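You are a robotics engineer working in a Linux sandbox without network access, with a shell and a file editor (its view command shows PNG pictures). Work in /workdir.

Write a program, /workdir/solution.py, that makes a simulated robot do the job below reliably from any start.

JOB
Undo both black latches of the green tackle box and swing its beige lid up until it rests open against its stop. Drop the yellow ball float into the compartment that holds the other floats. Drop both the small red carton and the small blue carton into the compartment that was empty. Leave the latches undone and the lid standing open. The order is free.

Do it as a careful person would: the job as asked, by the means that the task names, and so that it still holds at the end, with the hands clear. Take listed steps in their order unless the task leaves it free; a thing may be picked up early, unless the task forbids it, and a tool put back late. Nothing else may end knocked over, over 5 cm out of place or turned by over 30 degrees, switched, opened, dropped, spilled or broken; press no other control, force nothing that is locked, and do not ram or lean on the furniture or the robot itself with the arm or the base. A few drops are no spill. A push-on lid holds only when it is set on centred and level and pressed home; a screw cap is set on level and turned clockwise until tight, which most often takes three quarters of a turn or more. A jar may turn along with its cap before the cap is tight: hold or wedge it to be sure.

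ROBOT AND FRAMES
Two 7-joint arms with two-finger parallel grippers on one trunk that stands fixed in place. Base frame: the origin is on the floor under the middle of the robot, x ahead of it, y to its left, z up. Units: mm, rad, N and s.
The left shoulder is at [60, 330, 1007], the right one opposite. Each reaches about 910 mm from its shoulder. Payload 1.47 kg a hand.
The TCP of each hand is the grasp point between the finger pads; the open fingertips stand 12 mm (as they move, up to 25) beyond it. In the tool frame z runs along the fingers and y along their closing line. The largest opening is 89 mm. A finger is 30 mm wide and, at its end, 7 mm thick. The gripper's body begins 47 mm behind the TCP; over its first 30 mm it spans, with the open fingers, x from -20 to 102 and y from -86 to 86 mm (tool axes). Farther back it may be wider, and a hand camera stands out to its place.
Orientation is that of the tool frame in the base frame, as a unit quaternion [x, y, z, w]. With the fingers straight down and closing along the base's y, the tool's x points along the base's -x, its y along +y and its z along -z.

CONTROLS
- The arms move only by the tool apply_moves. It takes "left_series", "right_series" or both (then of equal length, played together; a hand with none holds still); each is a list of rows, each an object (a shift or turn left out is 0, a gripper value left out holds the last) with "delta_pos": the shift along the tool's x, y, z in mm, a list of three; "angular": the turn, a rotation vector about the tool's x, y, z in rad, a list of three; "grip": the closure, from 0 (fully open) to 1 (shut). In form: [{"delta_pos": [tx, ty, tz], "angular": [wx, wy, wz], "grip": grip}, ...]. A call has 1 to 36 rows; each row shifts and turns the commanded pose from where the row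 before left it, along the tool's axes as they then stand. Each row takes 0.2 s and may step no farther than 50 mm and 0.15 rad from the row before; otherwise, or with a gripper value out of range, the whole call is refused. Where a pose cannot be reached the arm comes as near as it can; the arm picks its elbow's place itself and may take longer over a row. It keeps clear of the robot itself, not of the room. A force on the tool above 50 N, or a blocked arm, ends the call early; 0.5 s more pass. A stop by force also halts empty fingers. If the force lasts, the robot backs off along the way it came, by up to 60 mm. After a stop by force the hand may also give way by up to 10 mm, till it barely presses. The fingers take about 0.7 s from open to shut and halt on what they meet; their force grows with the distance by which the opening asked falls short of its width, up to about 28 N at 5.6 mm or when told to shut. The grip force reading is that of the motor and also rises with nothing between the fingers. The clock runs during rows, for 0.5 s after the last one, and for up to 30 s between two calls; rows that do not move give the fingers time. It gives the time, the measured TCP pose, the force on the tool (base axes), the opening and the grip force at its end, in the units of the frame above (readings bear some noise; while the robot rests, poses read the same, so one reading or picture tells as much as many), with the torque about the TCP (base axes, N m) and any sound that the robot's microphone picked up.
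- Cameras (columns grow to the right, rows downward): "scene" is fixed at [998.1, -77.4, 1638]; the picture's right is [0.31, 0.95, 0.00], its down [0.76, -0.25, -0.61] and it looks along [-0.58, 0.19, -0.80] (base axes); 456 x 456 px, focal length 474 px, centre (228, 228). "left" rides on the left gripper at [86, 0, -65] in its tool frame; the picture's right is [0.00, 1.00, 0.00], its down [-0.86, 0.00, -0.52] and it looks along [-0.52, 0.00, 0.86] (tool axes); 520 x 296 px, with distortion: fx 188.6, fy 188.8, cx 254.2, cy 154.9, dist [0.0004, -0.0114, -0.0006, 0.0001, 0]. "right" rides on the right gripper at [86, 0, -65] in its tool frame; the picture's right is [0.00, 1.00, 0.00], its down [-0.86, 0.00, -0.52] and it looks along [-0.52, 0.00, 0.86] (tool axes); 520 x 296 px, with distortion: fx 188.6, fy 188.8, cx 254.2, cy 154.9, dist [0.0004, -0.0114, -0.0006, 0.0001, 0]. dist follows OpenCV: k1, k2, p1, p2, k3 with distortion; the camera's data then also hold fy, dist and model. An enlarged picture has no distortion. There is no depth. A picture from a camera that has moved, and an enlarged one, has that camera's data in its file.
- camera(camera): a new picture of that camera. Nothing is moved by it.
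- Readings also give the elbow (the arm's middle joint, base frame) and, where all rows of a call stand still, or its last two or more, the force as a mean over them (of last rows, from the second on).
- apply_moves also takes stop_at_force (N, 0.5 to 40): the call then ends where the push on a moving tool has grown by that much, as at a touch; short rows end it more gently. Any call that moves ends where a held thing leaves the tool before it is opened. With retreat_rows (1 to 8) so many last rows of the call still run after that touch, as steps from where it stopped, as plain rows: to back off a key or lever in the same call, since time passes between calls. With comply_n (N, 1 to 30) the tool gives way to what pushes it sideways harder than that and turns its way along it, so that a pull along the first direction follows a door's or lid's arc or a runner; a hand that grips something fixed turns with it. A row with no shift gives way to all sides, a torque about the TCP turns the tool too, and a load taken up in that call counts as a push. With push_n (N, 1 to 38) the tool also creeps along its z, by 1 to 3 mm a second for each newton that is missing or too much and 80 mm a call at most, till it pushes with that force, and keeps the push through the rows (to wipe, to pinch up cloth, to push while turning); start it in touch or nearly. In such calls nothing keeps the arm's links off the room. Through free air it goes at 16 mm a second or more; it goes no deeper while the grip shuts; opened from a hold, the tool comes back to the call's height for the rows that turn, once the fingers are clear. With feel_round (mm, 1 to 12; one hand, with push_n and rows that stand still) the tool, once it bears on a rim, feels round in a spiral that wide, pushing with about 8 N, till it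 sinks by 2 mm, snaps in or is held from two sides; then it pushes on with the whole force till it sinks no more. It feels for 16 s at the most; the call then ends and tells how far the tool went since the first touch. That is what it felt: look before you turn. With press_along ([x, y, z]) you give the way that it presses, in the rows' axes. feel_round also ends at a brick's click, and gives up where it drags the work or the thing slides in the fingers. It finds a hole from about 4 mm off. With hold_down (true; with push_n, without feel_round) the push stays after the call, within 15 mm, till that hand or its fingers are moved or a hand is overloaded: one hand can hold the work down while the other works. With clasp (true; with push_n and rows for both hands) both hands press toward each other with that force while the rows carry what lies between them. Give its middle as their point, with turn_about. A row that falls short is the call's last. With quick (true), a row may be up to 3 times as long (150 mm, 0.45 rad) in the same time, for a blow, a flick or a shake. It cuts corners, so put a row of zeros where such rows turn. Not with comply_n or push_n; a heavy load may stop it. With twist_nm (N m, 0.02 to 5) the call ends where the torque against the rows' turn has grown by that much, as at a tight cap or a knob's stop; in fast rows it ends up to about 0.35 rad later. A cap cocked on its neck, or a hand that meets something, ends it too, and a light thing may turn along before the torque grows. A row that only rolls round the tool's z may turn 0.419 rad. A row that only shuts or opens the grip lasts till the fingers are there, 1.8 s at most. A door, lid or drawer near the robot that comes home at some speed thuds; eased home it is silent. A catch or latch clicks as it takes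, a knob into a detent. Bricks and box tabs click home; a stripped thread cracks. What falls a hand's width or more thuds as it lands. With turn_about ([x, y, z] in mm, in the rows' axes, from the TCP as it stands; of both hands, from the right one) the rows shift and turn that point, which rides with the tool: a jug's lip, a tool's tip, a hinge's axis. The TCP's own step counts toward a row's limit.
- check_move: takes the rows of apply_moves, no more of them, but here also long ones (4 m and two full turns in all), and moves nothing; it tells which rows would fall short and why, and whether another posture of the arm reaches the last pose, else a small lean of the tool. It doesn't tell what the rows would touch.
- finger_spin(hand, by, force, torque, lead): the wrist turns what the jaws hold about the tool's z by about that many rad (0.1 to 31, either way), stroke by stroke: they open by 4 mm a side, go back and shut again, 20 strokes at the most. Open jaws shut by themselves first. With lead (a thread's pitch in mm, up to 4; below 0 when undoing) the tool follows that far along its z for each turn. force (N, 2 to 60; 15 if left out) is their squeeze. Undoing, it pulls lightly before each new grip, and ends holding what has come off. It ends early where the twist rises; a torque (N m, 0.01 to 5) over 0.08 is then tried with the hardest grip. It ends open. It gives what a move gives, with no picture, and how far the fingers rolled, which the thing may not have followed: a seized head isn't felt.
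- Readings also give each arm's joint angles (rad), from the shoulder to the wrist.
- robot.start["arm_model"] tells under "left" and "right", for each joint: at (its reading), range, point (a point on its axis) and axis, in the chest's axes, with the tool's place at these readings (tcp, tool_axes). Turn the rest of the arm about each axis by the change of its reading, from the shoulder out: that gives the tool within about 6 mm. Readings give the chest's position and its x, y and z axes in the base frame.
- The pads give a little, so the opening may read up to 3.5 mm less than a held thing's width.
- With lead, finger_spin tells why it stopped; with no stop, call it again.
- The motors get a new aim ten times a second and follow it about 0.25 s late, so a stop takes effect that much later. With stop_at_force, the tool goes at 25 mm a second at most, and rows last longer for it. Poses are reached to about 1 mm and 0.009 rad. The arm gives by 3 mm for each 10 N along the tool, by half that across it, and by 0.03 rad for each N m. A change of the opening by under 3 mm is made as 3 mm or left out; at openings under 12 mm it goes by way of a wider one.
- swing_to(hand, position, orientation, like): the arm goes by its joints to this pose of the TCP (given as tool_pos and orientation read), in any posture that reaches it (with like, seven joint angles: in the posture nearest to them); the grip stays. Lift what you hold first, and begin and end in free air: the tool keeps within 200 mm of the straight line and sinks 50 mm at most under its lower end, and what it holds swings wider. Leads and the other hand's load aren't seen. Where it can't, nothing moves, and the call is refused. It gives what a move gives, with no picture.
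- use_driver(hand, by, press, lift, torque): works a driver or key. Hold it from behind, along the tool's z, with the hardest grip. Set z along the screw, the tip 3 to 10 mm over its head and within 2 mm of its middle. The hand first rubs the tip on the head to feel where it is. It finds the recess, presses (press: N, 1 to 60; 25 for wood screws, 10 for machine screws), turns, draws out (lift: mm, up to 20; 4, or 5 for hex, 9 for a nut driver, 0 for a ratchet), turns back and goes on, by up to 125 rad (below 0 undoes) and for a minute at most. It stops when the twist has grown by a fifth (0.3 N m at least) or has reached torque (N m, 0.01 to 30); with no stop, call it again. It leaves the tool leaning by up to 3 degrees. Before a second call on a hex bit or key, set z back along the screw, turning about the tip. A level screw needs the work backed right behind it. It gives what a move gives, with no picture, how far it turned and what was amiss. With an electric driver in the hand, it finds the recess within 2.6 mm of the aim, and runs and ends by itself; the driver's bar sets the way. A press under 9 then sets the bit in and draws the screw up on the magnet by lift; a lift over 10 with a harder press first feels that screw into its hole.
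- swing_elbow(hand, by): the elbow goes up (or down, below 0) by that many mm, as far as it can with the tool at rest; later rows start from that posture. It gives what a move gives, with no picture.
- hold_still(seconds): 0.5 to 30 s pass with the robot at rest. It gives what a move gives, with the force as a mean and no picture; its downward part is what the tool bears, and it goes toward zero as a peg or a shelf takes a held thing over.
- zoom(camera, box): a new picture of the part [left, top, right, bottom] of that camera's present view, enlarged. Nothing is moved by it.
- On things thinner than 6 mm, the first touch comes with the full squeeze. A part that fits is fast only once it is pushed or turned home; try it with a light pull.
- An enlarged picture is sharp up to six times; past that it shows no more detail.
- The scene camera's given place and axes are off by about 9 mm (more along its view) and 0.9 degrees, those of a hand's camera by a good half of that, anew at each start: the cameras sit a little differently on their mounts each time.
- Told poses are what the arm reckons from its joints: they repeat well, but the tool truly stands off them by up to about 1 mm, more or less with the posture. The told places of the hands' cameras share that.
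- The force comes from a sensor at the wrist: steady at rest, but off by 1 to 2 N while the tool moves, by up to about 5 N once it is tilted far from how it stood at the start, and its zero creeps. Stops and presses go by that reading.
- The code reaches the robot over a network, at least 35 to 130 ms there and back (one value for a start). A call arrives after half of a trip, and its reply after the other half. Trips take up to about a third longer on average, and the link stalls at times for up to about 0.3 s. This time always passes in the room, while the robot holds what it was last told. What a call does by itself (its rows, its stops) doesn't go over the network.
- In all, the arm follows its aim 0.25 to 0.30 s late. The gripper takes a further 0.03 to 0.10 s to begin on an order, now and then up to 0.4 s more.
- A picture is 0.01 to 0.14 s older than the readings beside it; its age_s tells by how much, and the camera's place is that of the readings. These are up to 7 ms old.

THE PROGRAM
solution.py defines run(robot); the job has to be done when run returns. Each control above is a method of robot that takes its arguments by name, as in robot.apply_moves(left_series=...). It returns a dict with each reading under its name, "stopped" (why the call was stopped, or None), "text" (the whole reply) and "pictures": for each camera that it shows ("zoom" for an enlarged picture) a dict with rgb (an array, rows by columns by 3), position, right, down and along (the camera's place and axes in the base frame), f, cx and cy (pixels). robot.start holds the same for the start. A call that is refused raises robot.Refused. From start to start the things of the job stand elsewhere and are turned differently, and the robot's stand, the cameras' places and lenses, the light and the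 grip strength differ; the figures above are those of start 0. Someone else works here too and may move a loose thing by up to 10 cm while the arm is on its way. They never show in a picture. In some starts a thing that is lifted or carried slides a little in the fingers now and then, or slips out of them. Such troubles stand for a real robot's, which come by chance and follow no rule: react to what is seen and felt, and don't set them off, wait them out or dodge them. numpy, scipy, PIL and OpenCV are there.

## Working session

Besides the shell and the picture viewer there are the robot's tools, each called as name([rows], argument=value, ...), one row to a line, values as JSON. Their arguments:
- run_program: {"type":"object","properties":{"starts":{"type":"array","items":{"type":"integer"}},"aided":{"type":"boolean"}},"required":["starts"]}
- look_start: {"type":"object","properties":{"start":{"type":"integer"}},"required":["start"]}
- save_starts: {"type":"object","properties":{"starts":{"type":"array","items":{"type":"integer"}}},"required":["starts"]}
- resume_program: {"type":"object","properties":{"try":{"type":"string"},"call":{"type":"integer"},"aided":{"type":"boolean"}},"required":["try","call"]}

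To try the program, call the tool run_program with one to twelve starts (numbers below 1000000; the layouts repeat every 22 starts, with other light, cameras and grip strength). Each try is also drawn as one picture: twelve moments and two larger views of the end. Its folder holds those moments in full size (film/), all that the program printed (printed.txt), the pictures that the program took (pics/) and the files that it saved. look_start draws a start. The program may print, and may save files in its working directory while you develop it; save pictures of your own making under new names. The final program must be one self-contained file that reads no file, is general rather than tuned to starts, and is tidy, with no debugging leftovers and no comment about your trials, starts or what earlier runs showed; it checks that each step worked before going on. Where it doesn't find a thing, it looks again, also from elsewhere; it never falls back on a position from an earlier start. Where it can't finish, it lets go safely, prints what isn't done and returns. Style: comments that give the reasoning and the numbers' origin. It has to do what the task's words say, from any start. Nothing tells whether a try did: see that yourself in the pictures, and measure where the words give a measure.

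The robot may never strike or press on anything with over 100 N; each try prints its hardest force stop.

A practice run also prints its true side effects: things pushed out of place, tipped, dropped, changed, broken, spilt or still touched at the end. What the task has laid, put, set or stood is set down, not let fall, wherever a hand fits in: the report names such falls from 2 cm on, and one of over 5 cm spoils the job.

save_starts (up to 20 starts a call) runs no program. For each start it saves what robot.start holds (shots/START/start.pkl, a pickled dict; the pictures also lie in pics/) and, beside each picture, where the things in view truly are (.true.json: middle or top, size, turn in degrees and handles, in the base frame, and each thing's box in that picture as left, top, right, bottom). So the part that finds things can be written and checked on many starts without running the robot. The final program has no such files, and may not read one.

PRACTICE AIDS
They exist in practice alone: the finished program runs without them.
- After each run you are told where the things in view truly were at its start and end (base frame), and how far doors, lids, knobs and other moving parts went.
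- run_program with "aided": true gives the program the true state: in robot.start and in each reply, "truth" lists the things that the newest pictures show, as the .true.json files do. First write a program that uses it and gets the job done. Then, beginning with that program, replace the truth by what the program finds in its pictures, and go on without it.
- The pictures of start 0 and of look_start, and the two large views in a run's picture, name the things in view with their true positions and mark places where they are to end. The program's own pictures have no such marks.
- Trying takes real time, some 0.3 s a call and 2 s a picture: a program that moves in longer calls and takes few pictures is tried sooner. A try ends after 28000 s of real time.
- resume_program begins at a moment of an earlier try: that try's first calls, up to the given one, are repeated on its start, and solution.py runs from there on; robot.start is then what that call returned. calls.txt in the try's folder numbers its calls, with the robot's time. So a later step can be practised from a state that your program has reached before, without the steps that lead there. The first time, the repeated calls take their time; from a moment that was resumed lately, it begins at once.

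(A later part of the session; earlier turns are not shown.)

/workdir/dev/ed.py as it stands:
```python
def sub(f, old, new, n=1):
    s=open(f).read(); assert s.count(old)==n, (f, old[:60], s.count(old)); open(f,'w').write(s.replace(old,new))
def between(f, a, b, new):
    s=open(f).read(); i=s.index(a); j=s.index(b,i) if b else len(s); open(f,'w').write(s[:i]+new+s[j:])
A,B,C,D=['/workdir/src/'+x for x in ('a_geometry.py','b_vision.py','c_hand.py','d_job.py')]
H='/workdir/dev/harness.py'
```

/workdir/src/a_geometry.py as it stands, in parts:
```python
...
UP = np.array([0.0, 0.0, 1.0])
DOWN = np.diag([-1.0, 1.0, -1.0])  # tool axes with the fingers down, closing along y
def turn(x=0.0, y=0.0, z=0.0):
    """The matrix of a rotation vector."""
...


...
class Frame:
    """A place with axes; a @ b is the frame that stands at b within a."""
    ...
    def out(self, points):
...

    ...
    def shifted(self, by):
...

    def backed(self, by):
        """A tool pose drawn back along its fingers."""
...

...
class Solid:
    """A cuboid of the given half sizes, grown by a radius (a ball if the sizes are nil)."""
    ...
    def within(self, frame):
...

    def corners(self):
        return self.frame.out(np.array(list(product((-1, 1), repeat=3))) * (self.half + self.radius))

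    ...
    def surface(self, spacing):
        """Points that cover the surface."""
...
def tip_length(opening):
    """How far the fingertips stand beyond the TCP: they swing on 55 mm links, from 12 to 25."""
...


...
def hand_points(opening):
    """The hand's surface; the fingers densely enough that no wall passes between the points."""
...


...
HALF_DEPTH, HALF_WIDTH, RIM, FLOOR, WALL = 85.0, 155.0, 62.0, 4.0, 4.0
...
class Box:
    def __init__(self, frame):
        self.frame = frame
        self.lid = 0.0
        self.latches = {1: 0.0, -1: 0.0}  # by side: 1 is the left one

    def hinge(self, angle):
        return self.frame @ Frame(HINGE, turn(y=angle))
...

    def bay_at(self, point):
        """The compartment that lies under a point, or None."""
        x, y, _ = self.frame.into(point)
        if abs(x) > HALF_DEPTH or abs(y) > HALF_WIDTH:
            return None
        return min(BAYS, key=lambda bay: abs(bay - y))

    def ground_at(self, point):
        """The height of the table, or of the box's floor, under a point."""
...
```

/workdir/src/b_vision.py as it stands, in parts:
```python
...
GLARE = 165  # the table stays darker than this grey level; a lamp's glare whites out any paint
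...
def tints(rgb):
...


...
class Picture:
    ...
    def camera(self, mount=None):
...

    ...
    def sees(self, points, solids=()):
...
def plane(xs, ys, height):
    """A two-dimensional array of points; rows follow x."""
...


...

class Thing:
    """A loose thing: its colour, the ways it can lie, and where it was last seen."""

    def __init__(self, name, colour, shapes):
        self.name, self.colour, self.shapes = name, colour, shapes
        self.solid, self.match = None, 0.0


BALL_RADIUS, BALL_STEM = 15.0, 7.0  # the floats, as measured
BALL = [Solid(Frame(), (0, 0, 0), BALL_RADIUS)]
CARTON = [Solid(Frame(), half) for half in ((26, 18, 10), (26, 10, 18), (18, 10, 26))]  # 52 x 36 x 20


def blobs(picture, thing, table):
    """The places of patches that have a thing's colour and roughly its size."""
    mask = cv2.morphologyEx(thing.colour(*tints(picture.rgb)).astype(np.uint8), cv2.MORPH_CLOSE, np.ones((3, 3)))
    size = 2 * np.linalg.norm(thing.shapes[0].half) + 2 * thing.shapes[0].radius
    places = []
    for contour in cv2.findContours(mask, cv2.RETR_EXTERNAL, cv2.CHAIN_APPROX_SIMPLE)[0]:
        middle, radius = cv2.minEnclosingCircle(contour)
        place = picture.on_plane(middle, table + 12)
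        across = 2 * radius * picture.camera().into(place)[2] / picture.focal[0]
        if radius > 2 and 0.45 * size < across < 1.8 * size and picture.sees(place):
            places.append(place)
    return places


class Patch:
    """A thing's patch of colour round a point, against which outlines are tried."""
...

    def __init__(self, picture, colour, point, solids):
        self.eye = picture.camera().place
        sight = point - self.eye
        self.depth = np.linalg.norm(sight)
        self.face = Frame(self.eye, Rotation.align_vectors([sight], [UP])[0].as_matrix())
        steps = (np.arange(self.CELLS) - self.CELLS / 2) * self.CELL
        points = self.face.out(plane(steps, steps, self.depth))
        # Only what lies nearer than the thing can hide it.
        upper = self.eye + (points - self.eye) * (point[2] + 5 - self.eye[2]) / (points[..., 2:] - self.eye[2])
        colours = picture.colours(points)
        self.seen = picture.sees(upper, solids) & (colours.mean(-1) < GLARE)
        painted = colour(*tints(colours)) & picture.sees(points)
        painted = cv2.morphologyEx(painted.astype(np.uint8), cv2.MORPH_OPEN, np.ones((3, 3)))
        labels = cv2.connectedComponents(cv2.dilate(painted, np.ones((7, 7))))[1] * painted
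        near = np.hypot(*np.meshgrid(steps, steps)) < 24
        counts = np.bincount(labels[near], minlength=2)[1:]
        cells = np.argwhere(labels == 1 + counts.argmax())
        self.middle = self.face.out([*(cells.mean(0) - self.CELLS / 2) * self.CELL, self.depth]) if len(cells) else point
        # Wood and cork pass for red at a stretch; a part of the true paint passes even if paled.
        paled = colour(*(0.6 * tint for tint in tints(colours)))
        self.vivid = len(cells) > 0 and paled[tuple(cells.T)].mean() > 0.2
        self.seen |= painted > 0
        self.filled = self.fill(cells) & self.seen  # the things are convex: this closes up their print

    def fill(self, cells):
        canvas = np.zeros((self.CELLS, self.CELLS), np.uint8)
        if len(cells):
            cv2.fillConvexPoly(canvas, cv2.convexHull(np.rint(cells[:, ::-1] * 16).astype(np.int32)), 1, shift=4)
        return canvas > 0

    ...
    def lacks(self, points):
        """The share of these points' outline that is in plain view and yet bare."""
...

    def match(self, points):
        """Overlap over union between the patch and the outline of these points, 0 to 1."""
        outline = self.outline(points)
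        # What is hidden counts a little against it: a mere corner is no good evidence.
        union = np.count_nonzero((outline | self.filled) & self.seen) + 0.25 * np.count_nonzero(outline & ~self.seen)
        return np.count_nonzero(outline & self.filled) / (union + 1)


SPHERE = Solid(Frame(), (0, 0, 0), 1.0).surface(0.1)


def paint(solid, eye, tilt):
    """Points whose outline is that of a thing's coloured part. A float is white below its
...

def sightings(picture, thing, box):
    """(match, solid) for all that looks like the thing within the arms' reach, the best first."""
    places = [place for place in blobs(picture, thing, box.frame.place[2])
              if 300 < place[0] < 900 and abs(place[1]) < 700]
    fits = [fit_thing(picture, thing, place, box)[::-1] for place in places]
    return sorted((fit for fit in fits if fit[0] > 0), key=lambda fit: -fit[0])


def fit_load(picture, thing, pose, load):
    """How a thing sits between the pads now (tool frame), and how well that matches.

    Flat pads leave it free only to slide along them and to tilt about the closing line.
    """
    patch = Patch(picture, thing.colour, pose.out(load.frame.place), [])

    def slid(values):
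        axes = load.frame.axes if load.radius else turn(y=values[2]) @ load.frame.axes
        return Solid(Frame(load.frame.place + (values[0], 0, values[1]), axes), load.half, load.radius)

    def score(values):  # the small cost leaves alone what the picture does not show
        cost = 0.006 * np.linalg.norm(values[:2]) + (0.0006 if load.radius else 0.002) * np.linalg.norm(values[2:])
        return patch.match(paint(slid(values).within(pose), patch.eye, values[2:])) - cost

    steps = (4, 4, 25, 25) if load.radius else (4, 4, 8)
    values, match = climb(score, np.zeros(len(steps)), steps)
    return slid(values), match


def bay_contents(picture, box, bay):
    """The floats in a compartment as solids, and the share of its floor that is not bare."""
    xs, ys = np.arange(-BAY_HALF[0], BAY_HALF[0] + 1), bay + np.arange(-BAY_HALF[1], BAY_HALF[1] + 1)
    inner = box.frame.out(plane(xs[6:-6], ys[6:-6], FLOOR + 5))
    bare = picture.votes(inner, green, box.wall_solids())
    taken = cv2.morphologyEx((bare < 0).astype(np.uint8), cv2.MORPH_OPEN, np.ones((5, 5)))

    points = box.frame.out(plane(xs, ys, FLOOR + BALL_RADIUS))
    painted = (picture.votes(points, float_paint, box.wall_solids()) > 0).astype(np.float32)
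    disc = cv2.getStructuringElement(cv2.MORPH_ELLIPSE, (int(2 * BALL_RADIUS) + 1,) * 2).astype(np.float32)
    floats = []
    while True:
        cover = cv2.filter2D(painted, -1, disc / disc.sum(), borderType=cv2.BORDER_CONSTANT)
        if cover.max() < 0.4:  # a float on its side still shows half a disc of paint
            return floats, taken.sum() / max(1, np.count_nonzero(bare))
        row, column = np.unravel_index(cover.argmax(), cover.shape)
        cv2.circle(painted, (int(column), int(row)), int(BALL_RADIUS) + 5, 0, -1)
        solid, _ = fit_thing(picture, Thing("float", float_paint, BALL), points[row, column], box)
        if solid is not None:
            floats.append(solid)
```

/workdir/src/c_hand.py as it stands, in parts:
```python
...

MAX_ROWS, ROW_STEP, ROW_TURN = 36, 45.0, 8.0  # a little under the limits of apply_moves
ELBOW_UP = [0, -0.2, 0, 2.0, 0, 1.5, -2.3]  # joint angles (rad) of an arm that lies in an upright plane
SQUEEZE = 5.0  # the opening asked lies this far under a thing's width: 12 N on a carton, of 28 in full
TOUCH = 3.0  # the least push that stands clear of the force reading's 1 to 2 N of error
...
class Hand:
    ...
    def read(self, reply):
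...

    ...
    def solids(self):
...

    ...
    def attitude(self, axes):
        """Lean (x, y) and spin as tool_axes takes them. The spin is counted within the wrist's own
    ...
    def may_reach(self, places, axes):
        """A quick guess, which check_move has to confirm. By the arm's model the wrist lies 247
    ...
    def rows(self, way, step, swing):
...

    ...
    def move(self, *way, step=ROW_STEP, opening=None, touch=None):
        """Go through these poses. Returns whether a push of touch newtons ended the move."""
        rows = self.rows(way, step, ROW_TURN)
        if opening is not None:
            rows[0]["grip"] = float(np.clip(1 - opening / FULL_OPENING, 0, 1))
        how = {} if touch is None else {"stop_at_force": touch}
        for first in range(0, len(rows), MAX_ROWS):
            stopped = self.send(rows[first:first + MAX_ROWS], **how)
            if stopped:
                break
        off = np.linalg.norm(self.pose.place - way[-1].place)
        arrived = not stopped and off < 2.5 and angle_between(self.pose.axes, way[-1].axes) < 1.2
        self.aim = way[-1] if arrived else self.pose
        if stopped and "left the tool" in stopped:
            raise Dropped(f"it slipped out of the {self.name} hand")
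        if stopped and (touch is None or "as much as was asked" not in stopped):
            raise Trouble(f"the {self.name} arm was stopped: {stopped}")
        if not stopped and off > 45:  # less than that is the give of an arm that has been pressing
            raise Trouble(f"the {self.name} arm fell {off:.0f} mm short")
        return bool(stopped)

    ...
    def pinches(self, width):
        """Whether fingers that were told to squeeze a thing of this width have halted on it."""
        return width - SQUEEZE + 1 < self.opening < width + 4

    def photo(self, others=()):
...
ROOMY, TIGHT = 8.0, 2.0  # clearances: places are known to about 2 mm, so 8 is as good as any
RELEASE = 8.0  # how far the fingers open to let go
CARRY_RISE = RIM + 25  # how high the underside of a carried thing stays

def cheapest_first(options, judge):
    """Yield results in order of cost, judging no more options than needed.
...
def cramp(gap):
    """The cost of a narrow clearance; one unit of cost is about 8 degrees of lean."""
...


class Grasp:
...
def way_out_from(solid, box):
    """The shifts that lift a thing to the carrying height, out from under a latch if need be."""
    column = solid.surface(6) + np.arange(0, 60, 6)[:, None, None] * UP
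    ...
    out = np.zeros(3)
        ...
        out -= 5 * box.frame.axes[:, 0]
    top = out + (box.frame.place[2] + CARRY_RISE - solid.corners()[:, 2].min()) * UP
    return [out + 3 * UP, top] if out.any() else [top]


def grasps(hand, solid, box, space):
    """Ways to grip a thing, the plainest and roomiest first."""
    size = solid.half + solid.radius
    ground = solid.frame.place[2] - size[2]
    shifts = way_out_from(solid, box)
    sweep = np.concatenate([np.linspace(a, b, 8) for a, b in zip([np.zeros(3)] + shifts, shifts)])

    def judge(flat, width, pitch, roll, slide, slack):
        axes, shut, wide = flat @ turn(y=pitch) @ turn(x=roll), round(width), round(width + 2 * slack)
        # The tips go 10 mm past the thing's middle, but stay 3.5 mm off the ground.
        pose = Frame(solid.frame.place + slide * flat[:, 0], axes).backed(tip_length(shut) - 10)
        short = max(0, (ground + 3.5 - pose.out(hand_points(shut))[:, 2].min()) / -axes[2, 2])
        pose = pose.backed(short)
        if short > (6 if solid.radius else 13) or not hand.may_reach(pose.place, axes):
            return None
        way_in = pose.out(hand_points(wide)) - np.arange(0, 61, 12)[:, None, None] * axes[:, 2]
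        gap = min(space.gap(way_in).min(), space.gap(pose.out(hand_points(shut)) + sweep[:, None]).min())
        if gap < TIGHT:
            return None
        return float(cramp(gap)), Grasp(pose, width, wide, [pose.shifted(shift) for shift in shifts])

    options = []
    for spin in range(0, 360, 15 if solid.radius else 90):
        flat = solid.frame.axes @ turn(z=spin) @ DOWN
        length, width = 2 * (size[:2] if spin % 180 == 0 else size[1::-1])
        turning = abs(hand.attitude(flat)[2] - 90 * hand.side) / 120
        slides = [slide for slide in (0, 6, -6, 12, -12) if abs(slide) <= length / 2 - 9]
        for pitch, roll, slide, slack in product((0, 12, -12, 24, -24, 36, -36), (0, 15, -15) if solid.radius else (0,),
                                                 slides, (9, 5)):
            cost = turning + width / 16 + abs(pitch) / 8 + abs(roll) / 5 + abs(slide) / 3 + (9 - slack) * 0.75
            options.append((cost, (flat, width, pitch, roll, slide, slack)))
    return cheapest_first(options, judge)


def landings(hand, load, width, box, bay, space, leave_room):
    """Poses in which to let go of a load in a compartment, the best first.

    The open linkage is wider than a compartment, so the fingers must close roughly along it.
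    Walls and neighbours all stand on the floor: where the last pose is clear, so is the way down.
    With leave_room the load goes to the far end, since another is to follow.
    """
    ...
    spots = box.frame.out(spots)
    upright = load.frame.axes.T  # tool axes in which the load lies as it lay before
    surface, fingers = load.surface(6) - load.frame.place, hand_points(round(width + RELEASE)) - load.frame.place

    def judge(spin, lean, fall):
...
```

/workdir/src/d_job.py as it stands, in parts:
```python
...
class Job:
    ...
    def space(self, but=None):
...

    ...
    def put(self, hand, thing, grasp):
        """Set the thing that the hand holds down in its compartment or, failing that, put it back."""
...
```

View /workdir/m.png

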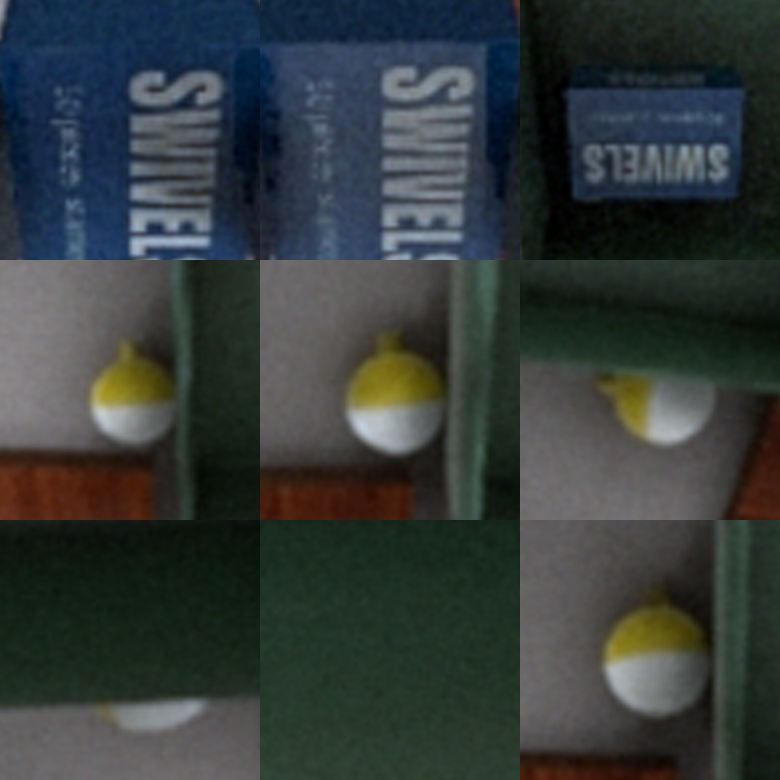

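```bash
cd /workdir && cp -r src src_031
python3 - <<'E'
exec(open('dev/ed.py').read())
# ---------------- geometry: floats live in the box
sub(A,'''        self.latches = {1: 0.0, -1: 0.0}  # by side: 1 is the left one
''','''        self.latches = {1: 0.0, -1: 0.0}  # by side: 1 is the left one
        self.floats = []  # those that were in it from the start, in its own frame
''')
sub(A,'''    def bay_at(self, point):''','''    def float_solids(self):
        return [solid.within(self.frame) for solid in self.floats]

    def bay_at(self, point):''')
sub(A,'''    def corners(self):
''','''    def moved(self, shift, rotation):
        """The same solid shifted, and turned about its middle."""
        return Solid(Frame(self.frame.place + shift, turn(*rotation) @ self.frame.axes), self.half, self.radius)

    def tilt(self):
        return np.degrees(np.arccos(np.clip(self.frame.axes[2, 2], -1, 1)))

    def corners(self):
''')

# ---------------- vision
between(B,'class Thing:','def blobs(','''class Thing:
    """A loose thing: its colour, the ways it can lie, and where it was last seen or put."""

    def __init__(self, name, colour, shapes):
        self.name, self.colour, self.shapes = name, colour, shapes
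        self.solid = None
        self.match = 0.0  # how well a picture has confirmed that solid


BALL_RADIUS, BALL_STEM = 15.0, 7.0  # the floats, as measured; the stem stands along a float's z
BALL = [Solid(Frame(), (0, 0, 0), BALL_RADIUS)]
CARTON = [Solid(Frame(), half) for half in ((26, 18, 10), (26, 10, 18), (18, 10, 26))]  # 52 x 36 x 20


def stem_of(ball):
    return Solid(ball.frame @ Frame((0, 0, BALL_RADIUS + BALL_STEM - 4)), (0, 0, 0), 4.0)


''')
between(B,'    def __init__(self, picture, colour, point, solids):','    def fill(self, cells):','''    def __init__(self, picture, colour, point, box=None):
        self.eye = picture.camera().place
        sight = point - self.eye
        self.depth = np.linalg.norm(sight)
        self.face = Frame(self.eye, Rotation.align_vectors([sight], [UP])[0].as_matrix())
        steps = (np.arange(self.CELLS) - self.CELLS / 2) * self.CELL
        points = self.face.out(plane(steps, steps, self.depth))
        colours, in_view = picture.colours(points), picture.sees(points)
        if box and colour is carton_red:  # the red floats would pass for part of the carton
            for ball in box.float_solids():
                in_view &= ~self.outline(ball.frame.place + (BALL_RADIUS + 3) * SPHERE)
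        # Only what lies nearer than the thing can hide it.
        upper = self.eye + (points - self.eye) * (point[2] + 5 - self.eye[2]) / (points[..., 2:] - self.eye[2])
        self.seen = in_view & picture.sees(upper, box.solids() if box else ()) & (colours.mean(-1) < GLARE)
        painted = (colour(*tints(colours)) & in_view).astype(np.uint8)
        painted = cv2.morphologyEx(painted, cv2.MORPH_OPEN, np.ones((3, 3)))
        labels = cv2.connectedComponents(cv2.dilate(painted, np.ones((7, 7))))[1] * painted
        near = np.hypot(*np.meshgrid(steps, steps)) < 24
        counts = np.bincount(labels[near], minlength=2)[1:]
        cells = np.argwhere(labels == 1 + counts.argmax())
        self.middle = self.face.out([*(cells.mean(0) - self.CELLS / 2) * self.CELL, self.depth]) if len(cells) else None
        # Wood and cork pass for red and yellow at a stretch; a part of the true paint passes even if paled.
        paled = colour(*((1.0 if colour is carton_blue else 0.6) * tint for tint in tints(colours)))
        self.vivid = len(cells) > 0 and paled[tuple(cells.T)].mean() > 0.2
        self.seen |= painted > 0
        self.filled = self.fill(cells) & self.seen  # the things are convex: this closes up their print

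''')
sub(B,'''SPHERE = Solid(Frame(), (0, 0, 0), 1.0).surface(0.1)


''','')
sub(B,'''

def stem_of(ball):''','''SPHERE = Solid(Frame(), (0, 0, 0), 1.0).surface(0.1)


def stem_of(ball):''')
between(B,'    def match(self, points):','def sightings(picture','''    def match(self, solid):
        """Overlap over union between the patch and a thing that lies like this, 0 to 1."""
        outline = self.outline(paint(solid, self.eye))
        # What is hidden counts a little against it: a mere corner is no good evidence.
        union = np.count_nonzero((outline | self.filled) & self.seen) + 0.25 * np.count_nonzero(outline & ~self.seen)
        return np.count_nonzero(outline & self.filled) / (union + 1)

    def centred(self, solid):
        """The solid shifted on its level so that its paint lies behind the patch's middle."""
        middle, sight = paint(solid, self.eye).mean(0), self.middle - self.eye
        return solid.within(Frame(self.eye + sight * (middle[2] - self.eye[2]) / sight[2] - middle))


def paint(solid, eye):
    """Points whose outline is that of a thing's coloured part. A float is white below its equator."""
    if not solid.radius:
        return solid.corners()
    view = eye - solid.frame.place
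    cap = solid.radius * SPHERE[(SPHERE @ solid.frame.axes[:, 2] >= 0) & (SPHERE @ view > solid.radius)]
    stem = stem_of(solid)
    stem = stem.frame.place - solid.frame.place + stem.radius * SPHERE[::40]
    return solid.frame.place + np.concatenate([cap, stem[stem @ view > -12 * np.linalg.norm(view)]])


def climb(score, steps):
    """The small values that score best, and that score."""
    start = np.zeros(len(steps))
    found = minimize(lambda values: -score(values), start, method="Nelder-Mead",
                     options={"initial_simplex": np.vstack([start, np.diag(steps)]), "xatol": 0.2, "fatol": 0.002})
    return found.x, -found.fun


def settle(patches, solid):
    """Shift and turn a solid till it matches best: (match, solid). With one picture it stays
    on its level; several also give its height and, for a carton, its tilt."""
    steps = np.array([3, 3, 3, 20, 20, 0] if solid.radius else [3, 3, 3, 10, 10, 6])
    if len(patches) == 1:
        steps[[2] if solid.radius else [2, 3, 4]] = 0

    def moved(values):
        change = np.zeros(6)
        change[steps > 0] = values
        return solid.moved(change[:3], change[3:])

    def score(values):  # the small cost leaves it upright unless the pictures show otherwise
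        trial = moved(values)
        return np.mean([patch.match(trial) for patch in patches]) - 0.001 * min(trial.tilt(), 25)

    values, match = climb(score, steps[steps > 0])
    return match, moved(values)


CARTON_TURNS = [turn(z=heading) for heading in range(0, 180, 10)]
BALL_TURNS = [turn(z=heading) @ turn(y=tilt)  # upright, or rolled over until the stem props it
              for tilt, step in ((0, 360), (55, 60), (105, 30), (130, 30)) for heading in range(0, 360, step)]


def first_fits(patch, thing, ground):
    """(match, solid) for each way in which a thing could lie on the ground to give this patch."""
    fits = []
    for shape in thing.shapes if patch.vivid else ():
        place = (*patch.middle[:2], ground + shape.half[2] + shape.radius)
        starts = [patch.centred(shape.within(Frame(place, axes))) for axes in (BALL_TURNS if shape.radius else CARTON_TURNS)]
        best = sorted(starts, key=patch.match)
        fits += [settle([patch], solid) for solid in ([starts[0], *best[-2:]] if shape.radius else best[-1:])]
    return fits


def fit_thing(pictures, thing, point, box):
    """How a thing lies near a point: how well that matches the pictures, and its solid."""
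    patches = [Patch(picture, thing.colour, point, box) for picture in pictures]
    fits = [fit for patch in patches for fit in first_fits(patch, thing, box.ground_at(point))]
    if len(patches) > 1:  # twice, as a search in six dimensions tends to halt early
        fits = [settle(patches, settle(patches, solid)[1]) for _, solid in fits]
    return max(fits, key=lambda fit: fit[0], default=(0.0, None))


def is_gone(picture, thing, box):
    """Whether a thing's place is plainly bare."""
    patch = Patch(picture, thing.colour, thing.solid.frame.place, box)
    return patch.lacks(paint(thing.solid, patch.eye)) > 0.7


''')
sub(B,"fits = [fit_thing(picture, thing, place, box)[::-1] for place in places]","fits = [fit_thing([picture], thing, place, box) for place in places]")
between(B,'def fit_load(','def bay_contents(','''def fit_load(picture, thing, pose, load):
    """How a thing sits between the pads now: how well that matches, and its solid in the tool frame.

    Flat pads leave it free only to slide along them and to tilt about the closing line.
    """
    patch = Patch(picture, thing.colour, pose.out(load.frame.place))

    def slid(values):
        return load.moved((values[0], 0, values[1]), (0, values[2], 0))

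    def score(values):  # the small cost leaves alone what the picture does not show
        cost = 0.006 * np.linalg.norm(values[:2]) + (0.0006 if load.radius else 0.002) * abs(values[2])
        return patch.match(slid(values).within(pose)) - cost

    values, match = climb(score, (4, 4, 25 if load.radius else 8))
    return match, slid(values)


''')
sub(B,'''        solid, _ = fit_thing(picture, Thing("float", float_paint, BALL), points[row, column], box)
''','''        _, solid = fit_thing([picture], Thing("float", float_paint, BALL), points[row, column], box)
''')

# ---------------- hand
sub(C,'''MAX_ROWS, ROW_STEP, ROW_TURN = 36, 45.0, 8.0  # a little under the limits of apply_moves
''','''MAX_ROWS, ROW_STEP, ROW_TURN = 36, 45.0, 8.0  # a little under the limits of apply_moves
CARRY_STEP = 25.0  # 125 mm a second: what slips out at this speed is not flung far
''')
sub(C,"        rows = self.rows(way, step, ROW_TURN)\n        if opening","        rows = self.rows(way, min(step, CARRY_STEP) if self.load else step, ROW_TURN)\n        if opening")
sub(C,'''        """Whether fingers that were told to squeeze a thing of this width have halted on it."""
        return width - SQUEEZE + 1 < self.opening < width + 4
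''','''        """Whether fingers that were told to squeeze a thing of this width have halted on it, or on its stem."""
        return width - SQUEEZE + 1.5 < self.opening < width + BALL_STEM + 2
''')
sub(C,"CARRY_RISE = RIM + 25  # how high the underside of a carried thing stays","SKIM, CARRY_RISE = 12.0, RIM + 20  # how high the underside of a load stays over the table, and over the box")
sub(C,"solid.corners()[:, 2].min()) * UP","solid.surface(6)[:, 2].min()) * UP")
between(C,'def grasps(hand, solid, box, space):','def landings(','''def grasps(hand, solid, box, space):
    """Ways to grip a thing, the plainest and roomiest first."""
    size = solid.half + solid.radius
    ground = box.ground_at(solid.frame.place)
    shifts = way_out_from(solid, box)
    sweep = np.concatenate([np.linspace(a, b, 8) for a, b in zip([np.zeros(3)] + shifts, shifts)])

    def judge(flat, width, stem, pitch, roll, slide, slack, shallow):
        axes = flat @ turn(y=pitch) @ turn(x=roll)
        shut, wide = round(width + abs(stem)), round(width + abs(stem) + 2 * slack)
        # The tips go 10 mm past the thing's middle, but stay 3.5 mm off the ground.
        pose = Frame(solid.frame.place + flat @ (slide, stem / 2, 0), axes).backed(tip_length(shut) - 10 + shallow)
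        short = max(0, (ground + 3.5 - pose.out(hand_points(shut))[:, 2].min()) / -axes[2, 2])
        pose = pose.backed(short)
        if short + shallow > (6 if solid.radius else 13) or not hand.may_reach(pose.place, axes):
            return None
        way_in = pose.out(hand_points(wide)) - np.arange(0, 61, 12)[:, None, None] * axes[:, 2]
        gap = min(space.gap(way_in).min(), space.gap(pose.out(hand_points(shut)) + sweep[:, None]).min())
        if gap < TIGHT:
            return None
        return float(cramp(gap)), Grasp(pose, width, wide, [pose.shifted(shift) for shift in shifts])

    options = []
    for spin in range(0, 360, 15 if solid.radius else 90):
        flat = (box.frame if solid.radius else solid.frame).axes @ turn(z=spin) @ DOWN
        length, width = 2 * (size[:2] if spin % 180 == 0 else size[1::-1])
        stem = 0.0  # how far a fallen float's stem stands out toward the one pad or the other
        if solid.radius:
            reach = (stem_of(solid).surface(2) - solid.frame.place) @ flat[:, 1]
            stem = max(reach.max() - solid.radius, 0) + min(reach.min() + solid.radius, 0)
        plain = abs(hand.attitude(flat)[2] - 90 * hand.side) / 120 + width / 16 + abs(stem) / 2
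        slides = [slide for slide in (0, 6, -6, 12, -12) if abs(slide) <= length / 2 - 9]
        for pitch, roll, slide, slack, shallow in product((0, 12, -12, 24, -24, 36, -36), (0, 15, -15), slides, (9, 5),
                                                          (0,) if solid.radius else (0, 10)):
            cost = plain + abs(pitch) / 8 + abs(roll) / 4 + abs(slide) / 3 + (9 - slack) * 0.75 + shallow / 2
            options.append((cost, (flat, width, stem, pitch, roll, slide, slack, shallow)))
    return cheapest_first(options, judge)


''')
sub(C,'''    upright = load.frame.axes.T  # tool axes in which the load lies as it lay before
''','''    upright = load.frame.axes.T  # tool axes in which the load stands level
    if load.radius and upright[2, 2] > -0.85:  # a float that had fallen over stays so
        upright = DOWN
''')
E
grep -n "self.floats\|fit_thing\|fit_load\|\.match" src/d_job.py | cut -c1-140
```

```text
31:        self.floats = []  # the solids of the floats that were in the box
39:        solids = self.floats + [thing.solid for thing in self.things if thing is not but and thing.solid]
146:        self.floats = [solid.within(shift) for solid in self.floats]
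301:                self.floats = [solid for floats, _ in contents.values() for solid in floats]
309:                and all(np.linalg.norm(solid.frame.place - other.frame.place) > 20 for other in self.floats)]
314:                if match > min(thing.match, SURE):
315:                    thing.solid, thing.match = solid, match
358:                thing.solid, thing.match = solid, match
361:        thing.solid, thing.match = None, 0.0
412:        solid, match = fit_thing(picture, thing, thing.solid.frame.place, self.box)
458:            load, match = fit_load(picture, thing, hand.pose, hand.load)
```

```bash
cd /workdir && wc -l src/*.py src_031/*.py dev/*.py && cat src/a_geometry.py
```

```text
   261 src/a_geometry.py
   466 src/b_vision.py
   277 src/c_hand.py
   561 src/d_job.py
   250 src_031/a_geometry.py
   439 src_031/b_vision.py
   269 src_031/c_hand.py
   561 src_031/d_job.py
    29 dev/col.py
    53 dev/e1.py
    15 dev/e2.py
    22 dev/e3.py
    16 dev/e_arc.py
    19 dev/e_drop.py
     7 dev/e_firm.py
    24 dev/e_flip.py
    53 dev/e_open.py
    14 dev/e_post.py
     5 dev/e_stop.py
     6 dev/ed.py
    77 dev/harness.py
    19 dev/hv.py
    32 dev/lib.py
    13 dev/mont.py
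    11 dev/sum.py
    18 dev/t_col.py
    19 dev/t_latch.py
    62 dev/t_lid0.py
    70 dev/t_lid1.py
    36 dev/t_moved.py
    27 dev/t_plan.py
    47 dev/t_reg.py
    18 dev/t_show.py
    12 dev/t_top.py
    26 dev/t_vis.py
  3834 total
"""Open the tackle box and put the yellow float and the two cartons into it.

The hand cameras find the box, and their mounts are calibrated on its lid. One hand pins the
light box down while the other pulls a latch off. The lid is swung up by its tab. Each loose
thing is then looked at closely, gripped lightly and set down on the floor of its compartment.
Every step is checked in a new picture and repeated if it did not work.

Lengths are in mm, angles in degrees, forces in N.
"""
import heapq
from contextlib import suppress
from functools import lru_cache
from itertools import islice, product

import cv2
import numpy as np
from scipy.ndimage import gaussian_filter1d, map_coordinates
from scipy.optimize import least_squares, minimize
from scipy.spatial.transform import Rotation


class Trouble(Exception):
    """A step did not work; the text tells why."""


# ------------------------------------------------------------------------------------ geometry

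UP = np.array([0.0, 0.0, 1.0])
DOWN = np.diag([-1.0, 1.0, -1.0])  # tool axes with the fingers down, closing along y


def turn(x=0.0, y=0.0, z=0.0):
    """The matrix of a rotation vector."""
    return cv2.Rodrigues(np.radians([x, y, z], dtype=float))[0]


def angle_between(axes, other):
    return np.degrees(Rotation.from_matrix(axes.T @ other).magnitude())


class Frame:
    """A place with axes; a @ b is the frame that stands at b within a."""

    def __init__(self, place=(0, 0, 0), axes=np.eye(3)):
        self.place = np.array(place, float)
        self.axes = axes

    def __matmul__(self, other):
        return Frame(self.out(other.place), self.axes @ other.axes)

    def out(self, points):
        return np.asarray(points) @ self.axes.T + self.place

    def into(self, points):
        return (np.asarray(points) - self.place) @ self.axes

    def inverse(self):
        return Frame(self.into([0, 0, 0]), self.axes.T)

    def shifted(self, by):
        return Frame(self.place + by, self.axes)

    def backed(self, by):
        """A tool pose drawn back along its fingers."""
        return self.shifted(-by * self.axes[:, 2])

    def heading(self):
        return np.degrees(np.arctan2(self.axes[1, 0], self.axes[0, 0]))


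def level(x, y, z, heading):
    return Frame((x, y, z), turn(z=heading))


class Solid:
    """A cuboid of the given half sizes, grown by a radius (a ball if the sizes are nil)."""

    def __init__(self, frame, half, radius=0.0):
        self.frame, self.half, self.radius = frame, np.array(half, float), radius

    def within(self, frame):
        return Solid(frame @ self.frame, self.half, self.radius)

    def moved(self, shift, rotation):
        """The same solid shifted, and turned about its middle."""
        return Solid(Frame(self.frame.place + shift, turn(*rotation) @ self.frame.axes), self.half, self.radius)

    def tilt(self):
        return np.degrees(np.arccos(np.clip(self.frame.axes[2, 2], -1, 1)))

    def corners(self):
        return self.frame.out(np.array(list(product((-1, 1), repeat=3))) * (self.half + self.radius))

    def distance(self, points):
        beyond = np.abs(self.frame.into(points)) - self.half
        return np.linalg.norm(np.maximum(beyond, 0), axis=-1) - self.radius

    def surface(self, spacing):
        """Points that cover the surface."""
        size = self.half + self.radius
        steps = [np.linspace(-1, 1, int(np.ceil(2 * s / spacing)) + 1) for s in size]
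        cube = np.stack(np.meshgrid(*steps), -1).reshape(-1, 3)
        shell = cube[np.abs(cube).max(1) == 1]
        round_part = self.radius * shell / np.linalg.norm(shell, axis=1, keepdims=True)
        return self.frame.out(shell * self.half + round_part)

    def hides(self, eye, points, margin):
        """Which sight lines from the eye to the points pass through it (the slab test)."""
        start = self.frame.into(eye)
        way = self.frame.into(points) - start + 1e-9
        size = self.half + self.radius + margin
        one, other = (-size - start) / way, (size - start) / way
        enter, leave = np.minimum(one, other).max(-1), np.maximum(one, other).min(-1)
        return (enter < leave) & (enter < 1) & (enter > 0)


def block(x, y, z):
    """The solid that fills these three ranges."""
    ranges = np.array([x, y, z], float)
    return Solid(Frame(ranges.mean(1)), np.ptp(ranges, axis=1) / 2)


class Space:
    """Distances to a set of solids, kept in a grid so that many poses can be tried quickly."""

    CELL = 2.0
    FAR = 14.0  # more room than this is of no further use

    def __init__(self, frame, solids):
        self.frame = frame
        solids = [solid.within(frame.inverse()) for solid in solids]
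        corners = np.concatenate([solid.corners() for solid in solids])
        self.low = corners.min(0) - self.FAR - self.CELL
        self.grid = np.full(self.cells(corners.max(0) + self.FAR) + 2, self.FAR, np.float32)
        for solid in solids:
            first = self.cells(solid.corners().min(0) - self.FAR)
            last = self.cells(solid.corners().max(0) + self.FAR)
            part = tuple(slice(a, b + 1) for a, b in zip(first, last))
            points = np.moveaxis(np.mgrid[part], 0, -1) * self.CELL + self.low
            self.grid[part] = np.minimum(self.grid[part], solid.distance(points))

    def cells(self, points):
        return np.rint((points - self.low) / self.CELL).astype(np.int32)

    def gap(self, points):
        """The least distance to any solid for each cloud in points (..., n, 3)."""
        cells = np.moveaxis(self.cells(self.frame.into(points)), -1, 0)
        return self.grid.take(np.ravel_multi_index(cells, self.grid.shape, mode="clip")).min(-1)


# ------------------------------------------------------------------------------- the gripper

FULL_OPENING = 88.7  # the reading of the open gripper
CAMERA_PLACE = np.array([86.0, 0.0, -65.0])  # in the tool frame, from the robot's data sheet


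def tip_length(opening):
    """How far the fingertips stand beyond the TCP: they swing on 55 mm links, from 12 to 25."""
    return np.sqrt(55.0 ** 2 - (opening / 2 - 9.0) ** 2) - 30.0


def finger_solids(opening):
    """Pads, their backing and the outer links of both fingers, as measured on the gripper."""
    face, tip = opening / 2, tip_length(opening)
    openings = (0, 44, 62, FULL_OPENING)
    knuckle = np.array([0, np.interp(opening, openings, (51, 70, 76, 85)),
                        np.interp(opening, openings, (-36, -48, -54, -67))])
    finger = [block((-15, 15), (face, face + 7), (tip - 39, tip)),
              block((-9, 9), (face, face + 13), (tip - 45, tip - 8)),
              block((-13, 13), (face + 4, face + 16), (tip - 51, tip - 39))]
    for start, end in (([0, face + 14, tip - 41], knuckle), (knuckle, [0, 50, -85])):
        way = np.subtract(end, start)
        link = block((-9, 9), (0, np.linalg.norm(way)), (-10, 0))
        finger.append(link.within(Frame(start, turn(x=np.degrees(np.arctan2(way[2], way[1]))))))
    return finger + [solid.within(Frame(axes=turn(z=180))) for solid in finger]


HAND_BODY = [block((-28, 28), (-50, 50), (-80, -46)),  # palm
             block((-37, 37), (-50, 50), (-150, -80)),  # motor housing
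             block((-57, -30), (-16, 16), (-116, -79)),  # connector box
             block((72, 106), (-15, 15), (-97, -65)),  # camera
             block((33, 72), (-15, 15), (-125, -90)),  # its strut
             block((-45, 45), (-45, 45), (-260, -150))]  # wrist


@lru_cache(maxsize=None)
def hand_points(opening):
    """The hand's surface; the fingers densely enough that no wall passes between the points."""
    return np.concatenate([solid.surface(7) for solid in finger_solids(opening)]
                          + [solid.surface(18) for solid in HAND_BODY])


# ------------------------------------------------------------------------------------ the box
# Sizes as measured on the box. Its frame lies on the table under its middle; x runs from the
# latches to the hinge.

HALF_DEPTH, HALF_WIDTH, RIM, FLOOR, WALL = 85.0, 155.0, 62.0, 4.0, 4.0
LID_TOP = 70.0
HINGE = (87.0, 0.0, RIM)
LID_STOP = 104.0  # the angle at which the lid rests against its stop
TAB_REACH, TAB_WIDTH = 181.0, 60.0  # from the hinge to the middle of the lid's tab; its width
LATCH_PIVOT_X, LATCH_Y, LATCH_PIVOT_Z = -89.0, 95.0, 43.0
LATCH_STOP = 80.0  # the angle of a latch that is folded right out
BAYS = (-102.0, 0.0, 102.0)  # y of the three compartments' middles
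BAY_HALF = np.array([81.0, 49.0])


class Box:
    def __init__(self, frame):
        self.frame = frame
        self.lid = 0.0
        self.latches = {1: 0.0, -1: 0.0}  # by side: 1 is the left one
        self.floats = []  # those that were in it from the start, in its own frame

    def hinge(self, angle):
        return self.frame @ Frame(HINGE, turn(y=angle))

    def lid_solids(self, angle):
        plate = block((-172, -2), (-HALF_WIDTH, HALF_WIDTH), (0, LID_TOP - RIM))
        tab = block((-189, -172), (-TAB_WIDTH / 2, TAB_WIDTH / 2), (2, LID_TOP - RIM))
        return [solid.within(self.hinge(angle)) for solid in (plate, tab)]

    def latch_solids(self, side, angle):
        """A latch is a T: an upright plate, and a cap that reaches over the lid."""
        pivot = self.frame @ Frame((LATCH_PIVOT_X, side * LATCH_Y, LATCH_PIVOT_Z), turn(y=-angle))
        plate, cap = block((-2, 2), (-17, 17), (-3, 32)), block((-11, 11), (-17, 17), (28, 32))
        return [solid.within(pivot) for solid in (plate, cap)]

    def body(self):
        return block((-HALF_DEPTH, HALF_DEPTH), (-HALF_WIDTH, HALF_WIDTH), (0, RIM)).within(self.frame)

    def wall_solids(self):
        depth, width, height = (-HALF_DEPTH, HALF_DEPTH), (-HALF_WIDTH, HALF_WIDTH), (0, RIM)
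        walls = [block((x, x + WALL), width, height) for x in (-HALF_DEPTH, BAY_HALF[0])]
        walls += [block(depth, (y, y + WALL), height)
                  for y in (-HALF_WIDTH, *(bay + BAY_HALF[1] for bay in BAYS))]
        walls += [block((-93, -HALF_DEPTH), (y - 24, y + 24), (37, 49))  # the latches' bearings
                  for y in (-LATCH_Y, LATCH_Y)]
        return [solid.within(self.frame) for solid in walls]

    def solids(self):
        solids = self.wall_solids() + self.lid_solids(self.lid)
        for side, angle in self.latches.items():
            solids += self.latch_solids(side, angle)
        return solids

    def float_solids(self):
        return [solid.within(self.frame) for solid in self.floats]

    def bay_at(self, point):
        """The compartment that lies under a point, or None."""
        x, y, _ = self.frame.into(point)
        if abs(x) > HALF_DEPTH or abs(y) > HALF_WIDTH:
            return None
        return min(BAYS, key=lambda bay: abs(bay - y))

    def ground_at(self, point):
        """The height of the table, or of the box's floor, under a point."""
        return self.frame.place[2] + (0.0 if self.bay_at(point) is None else FLOOR)
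```

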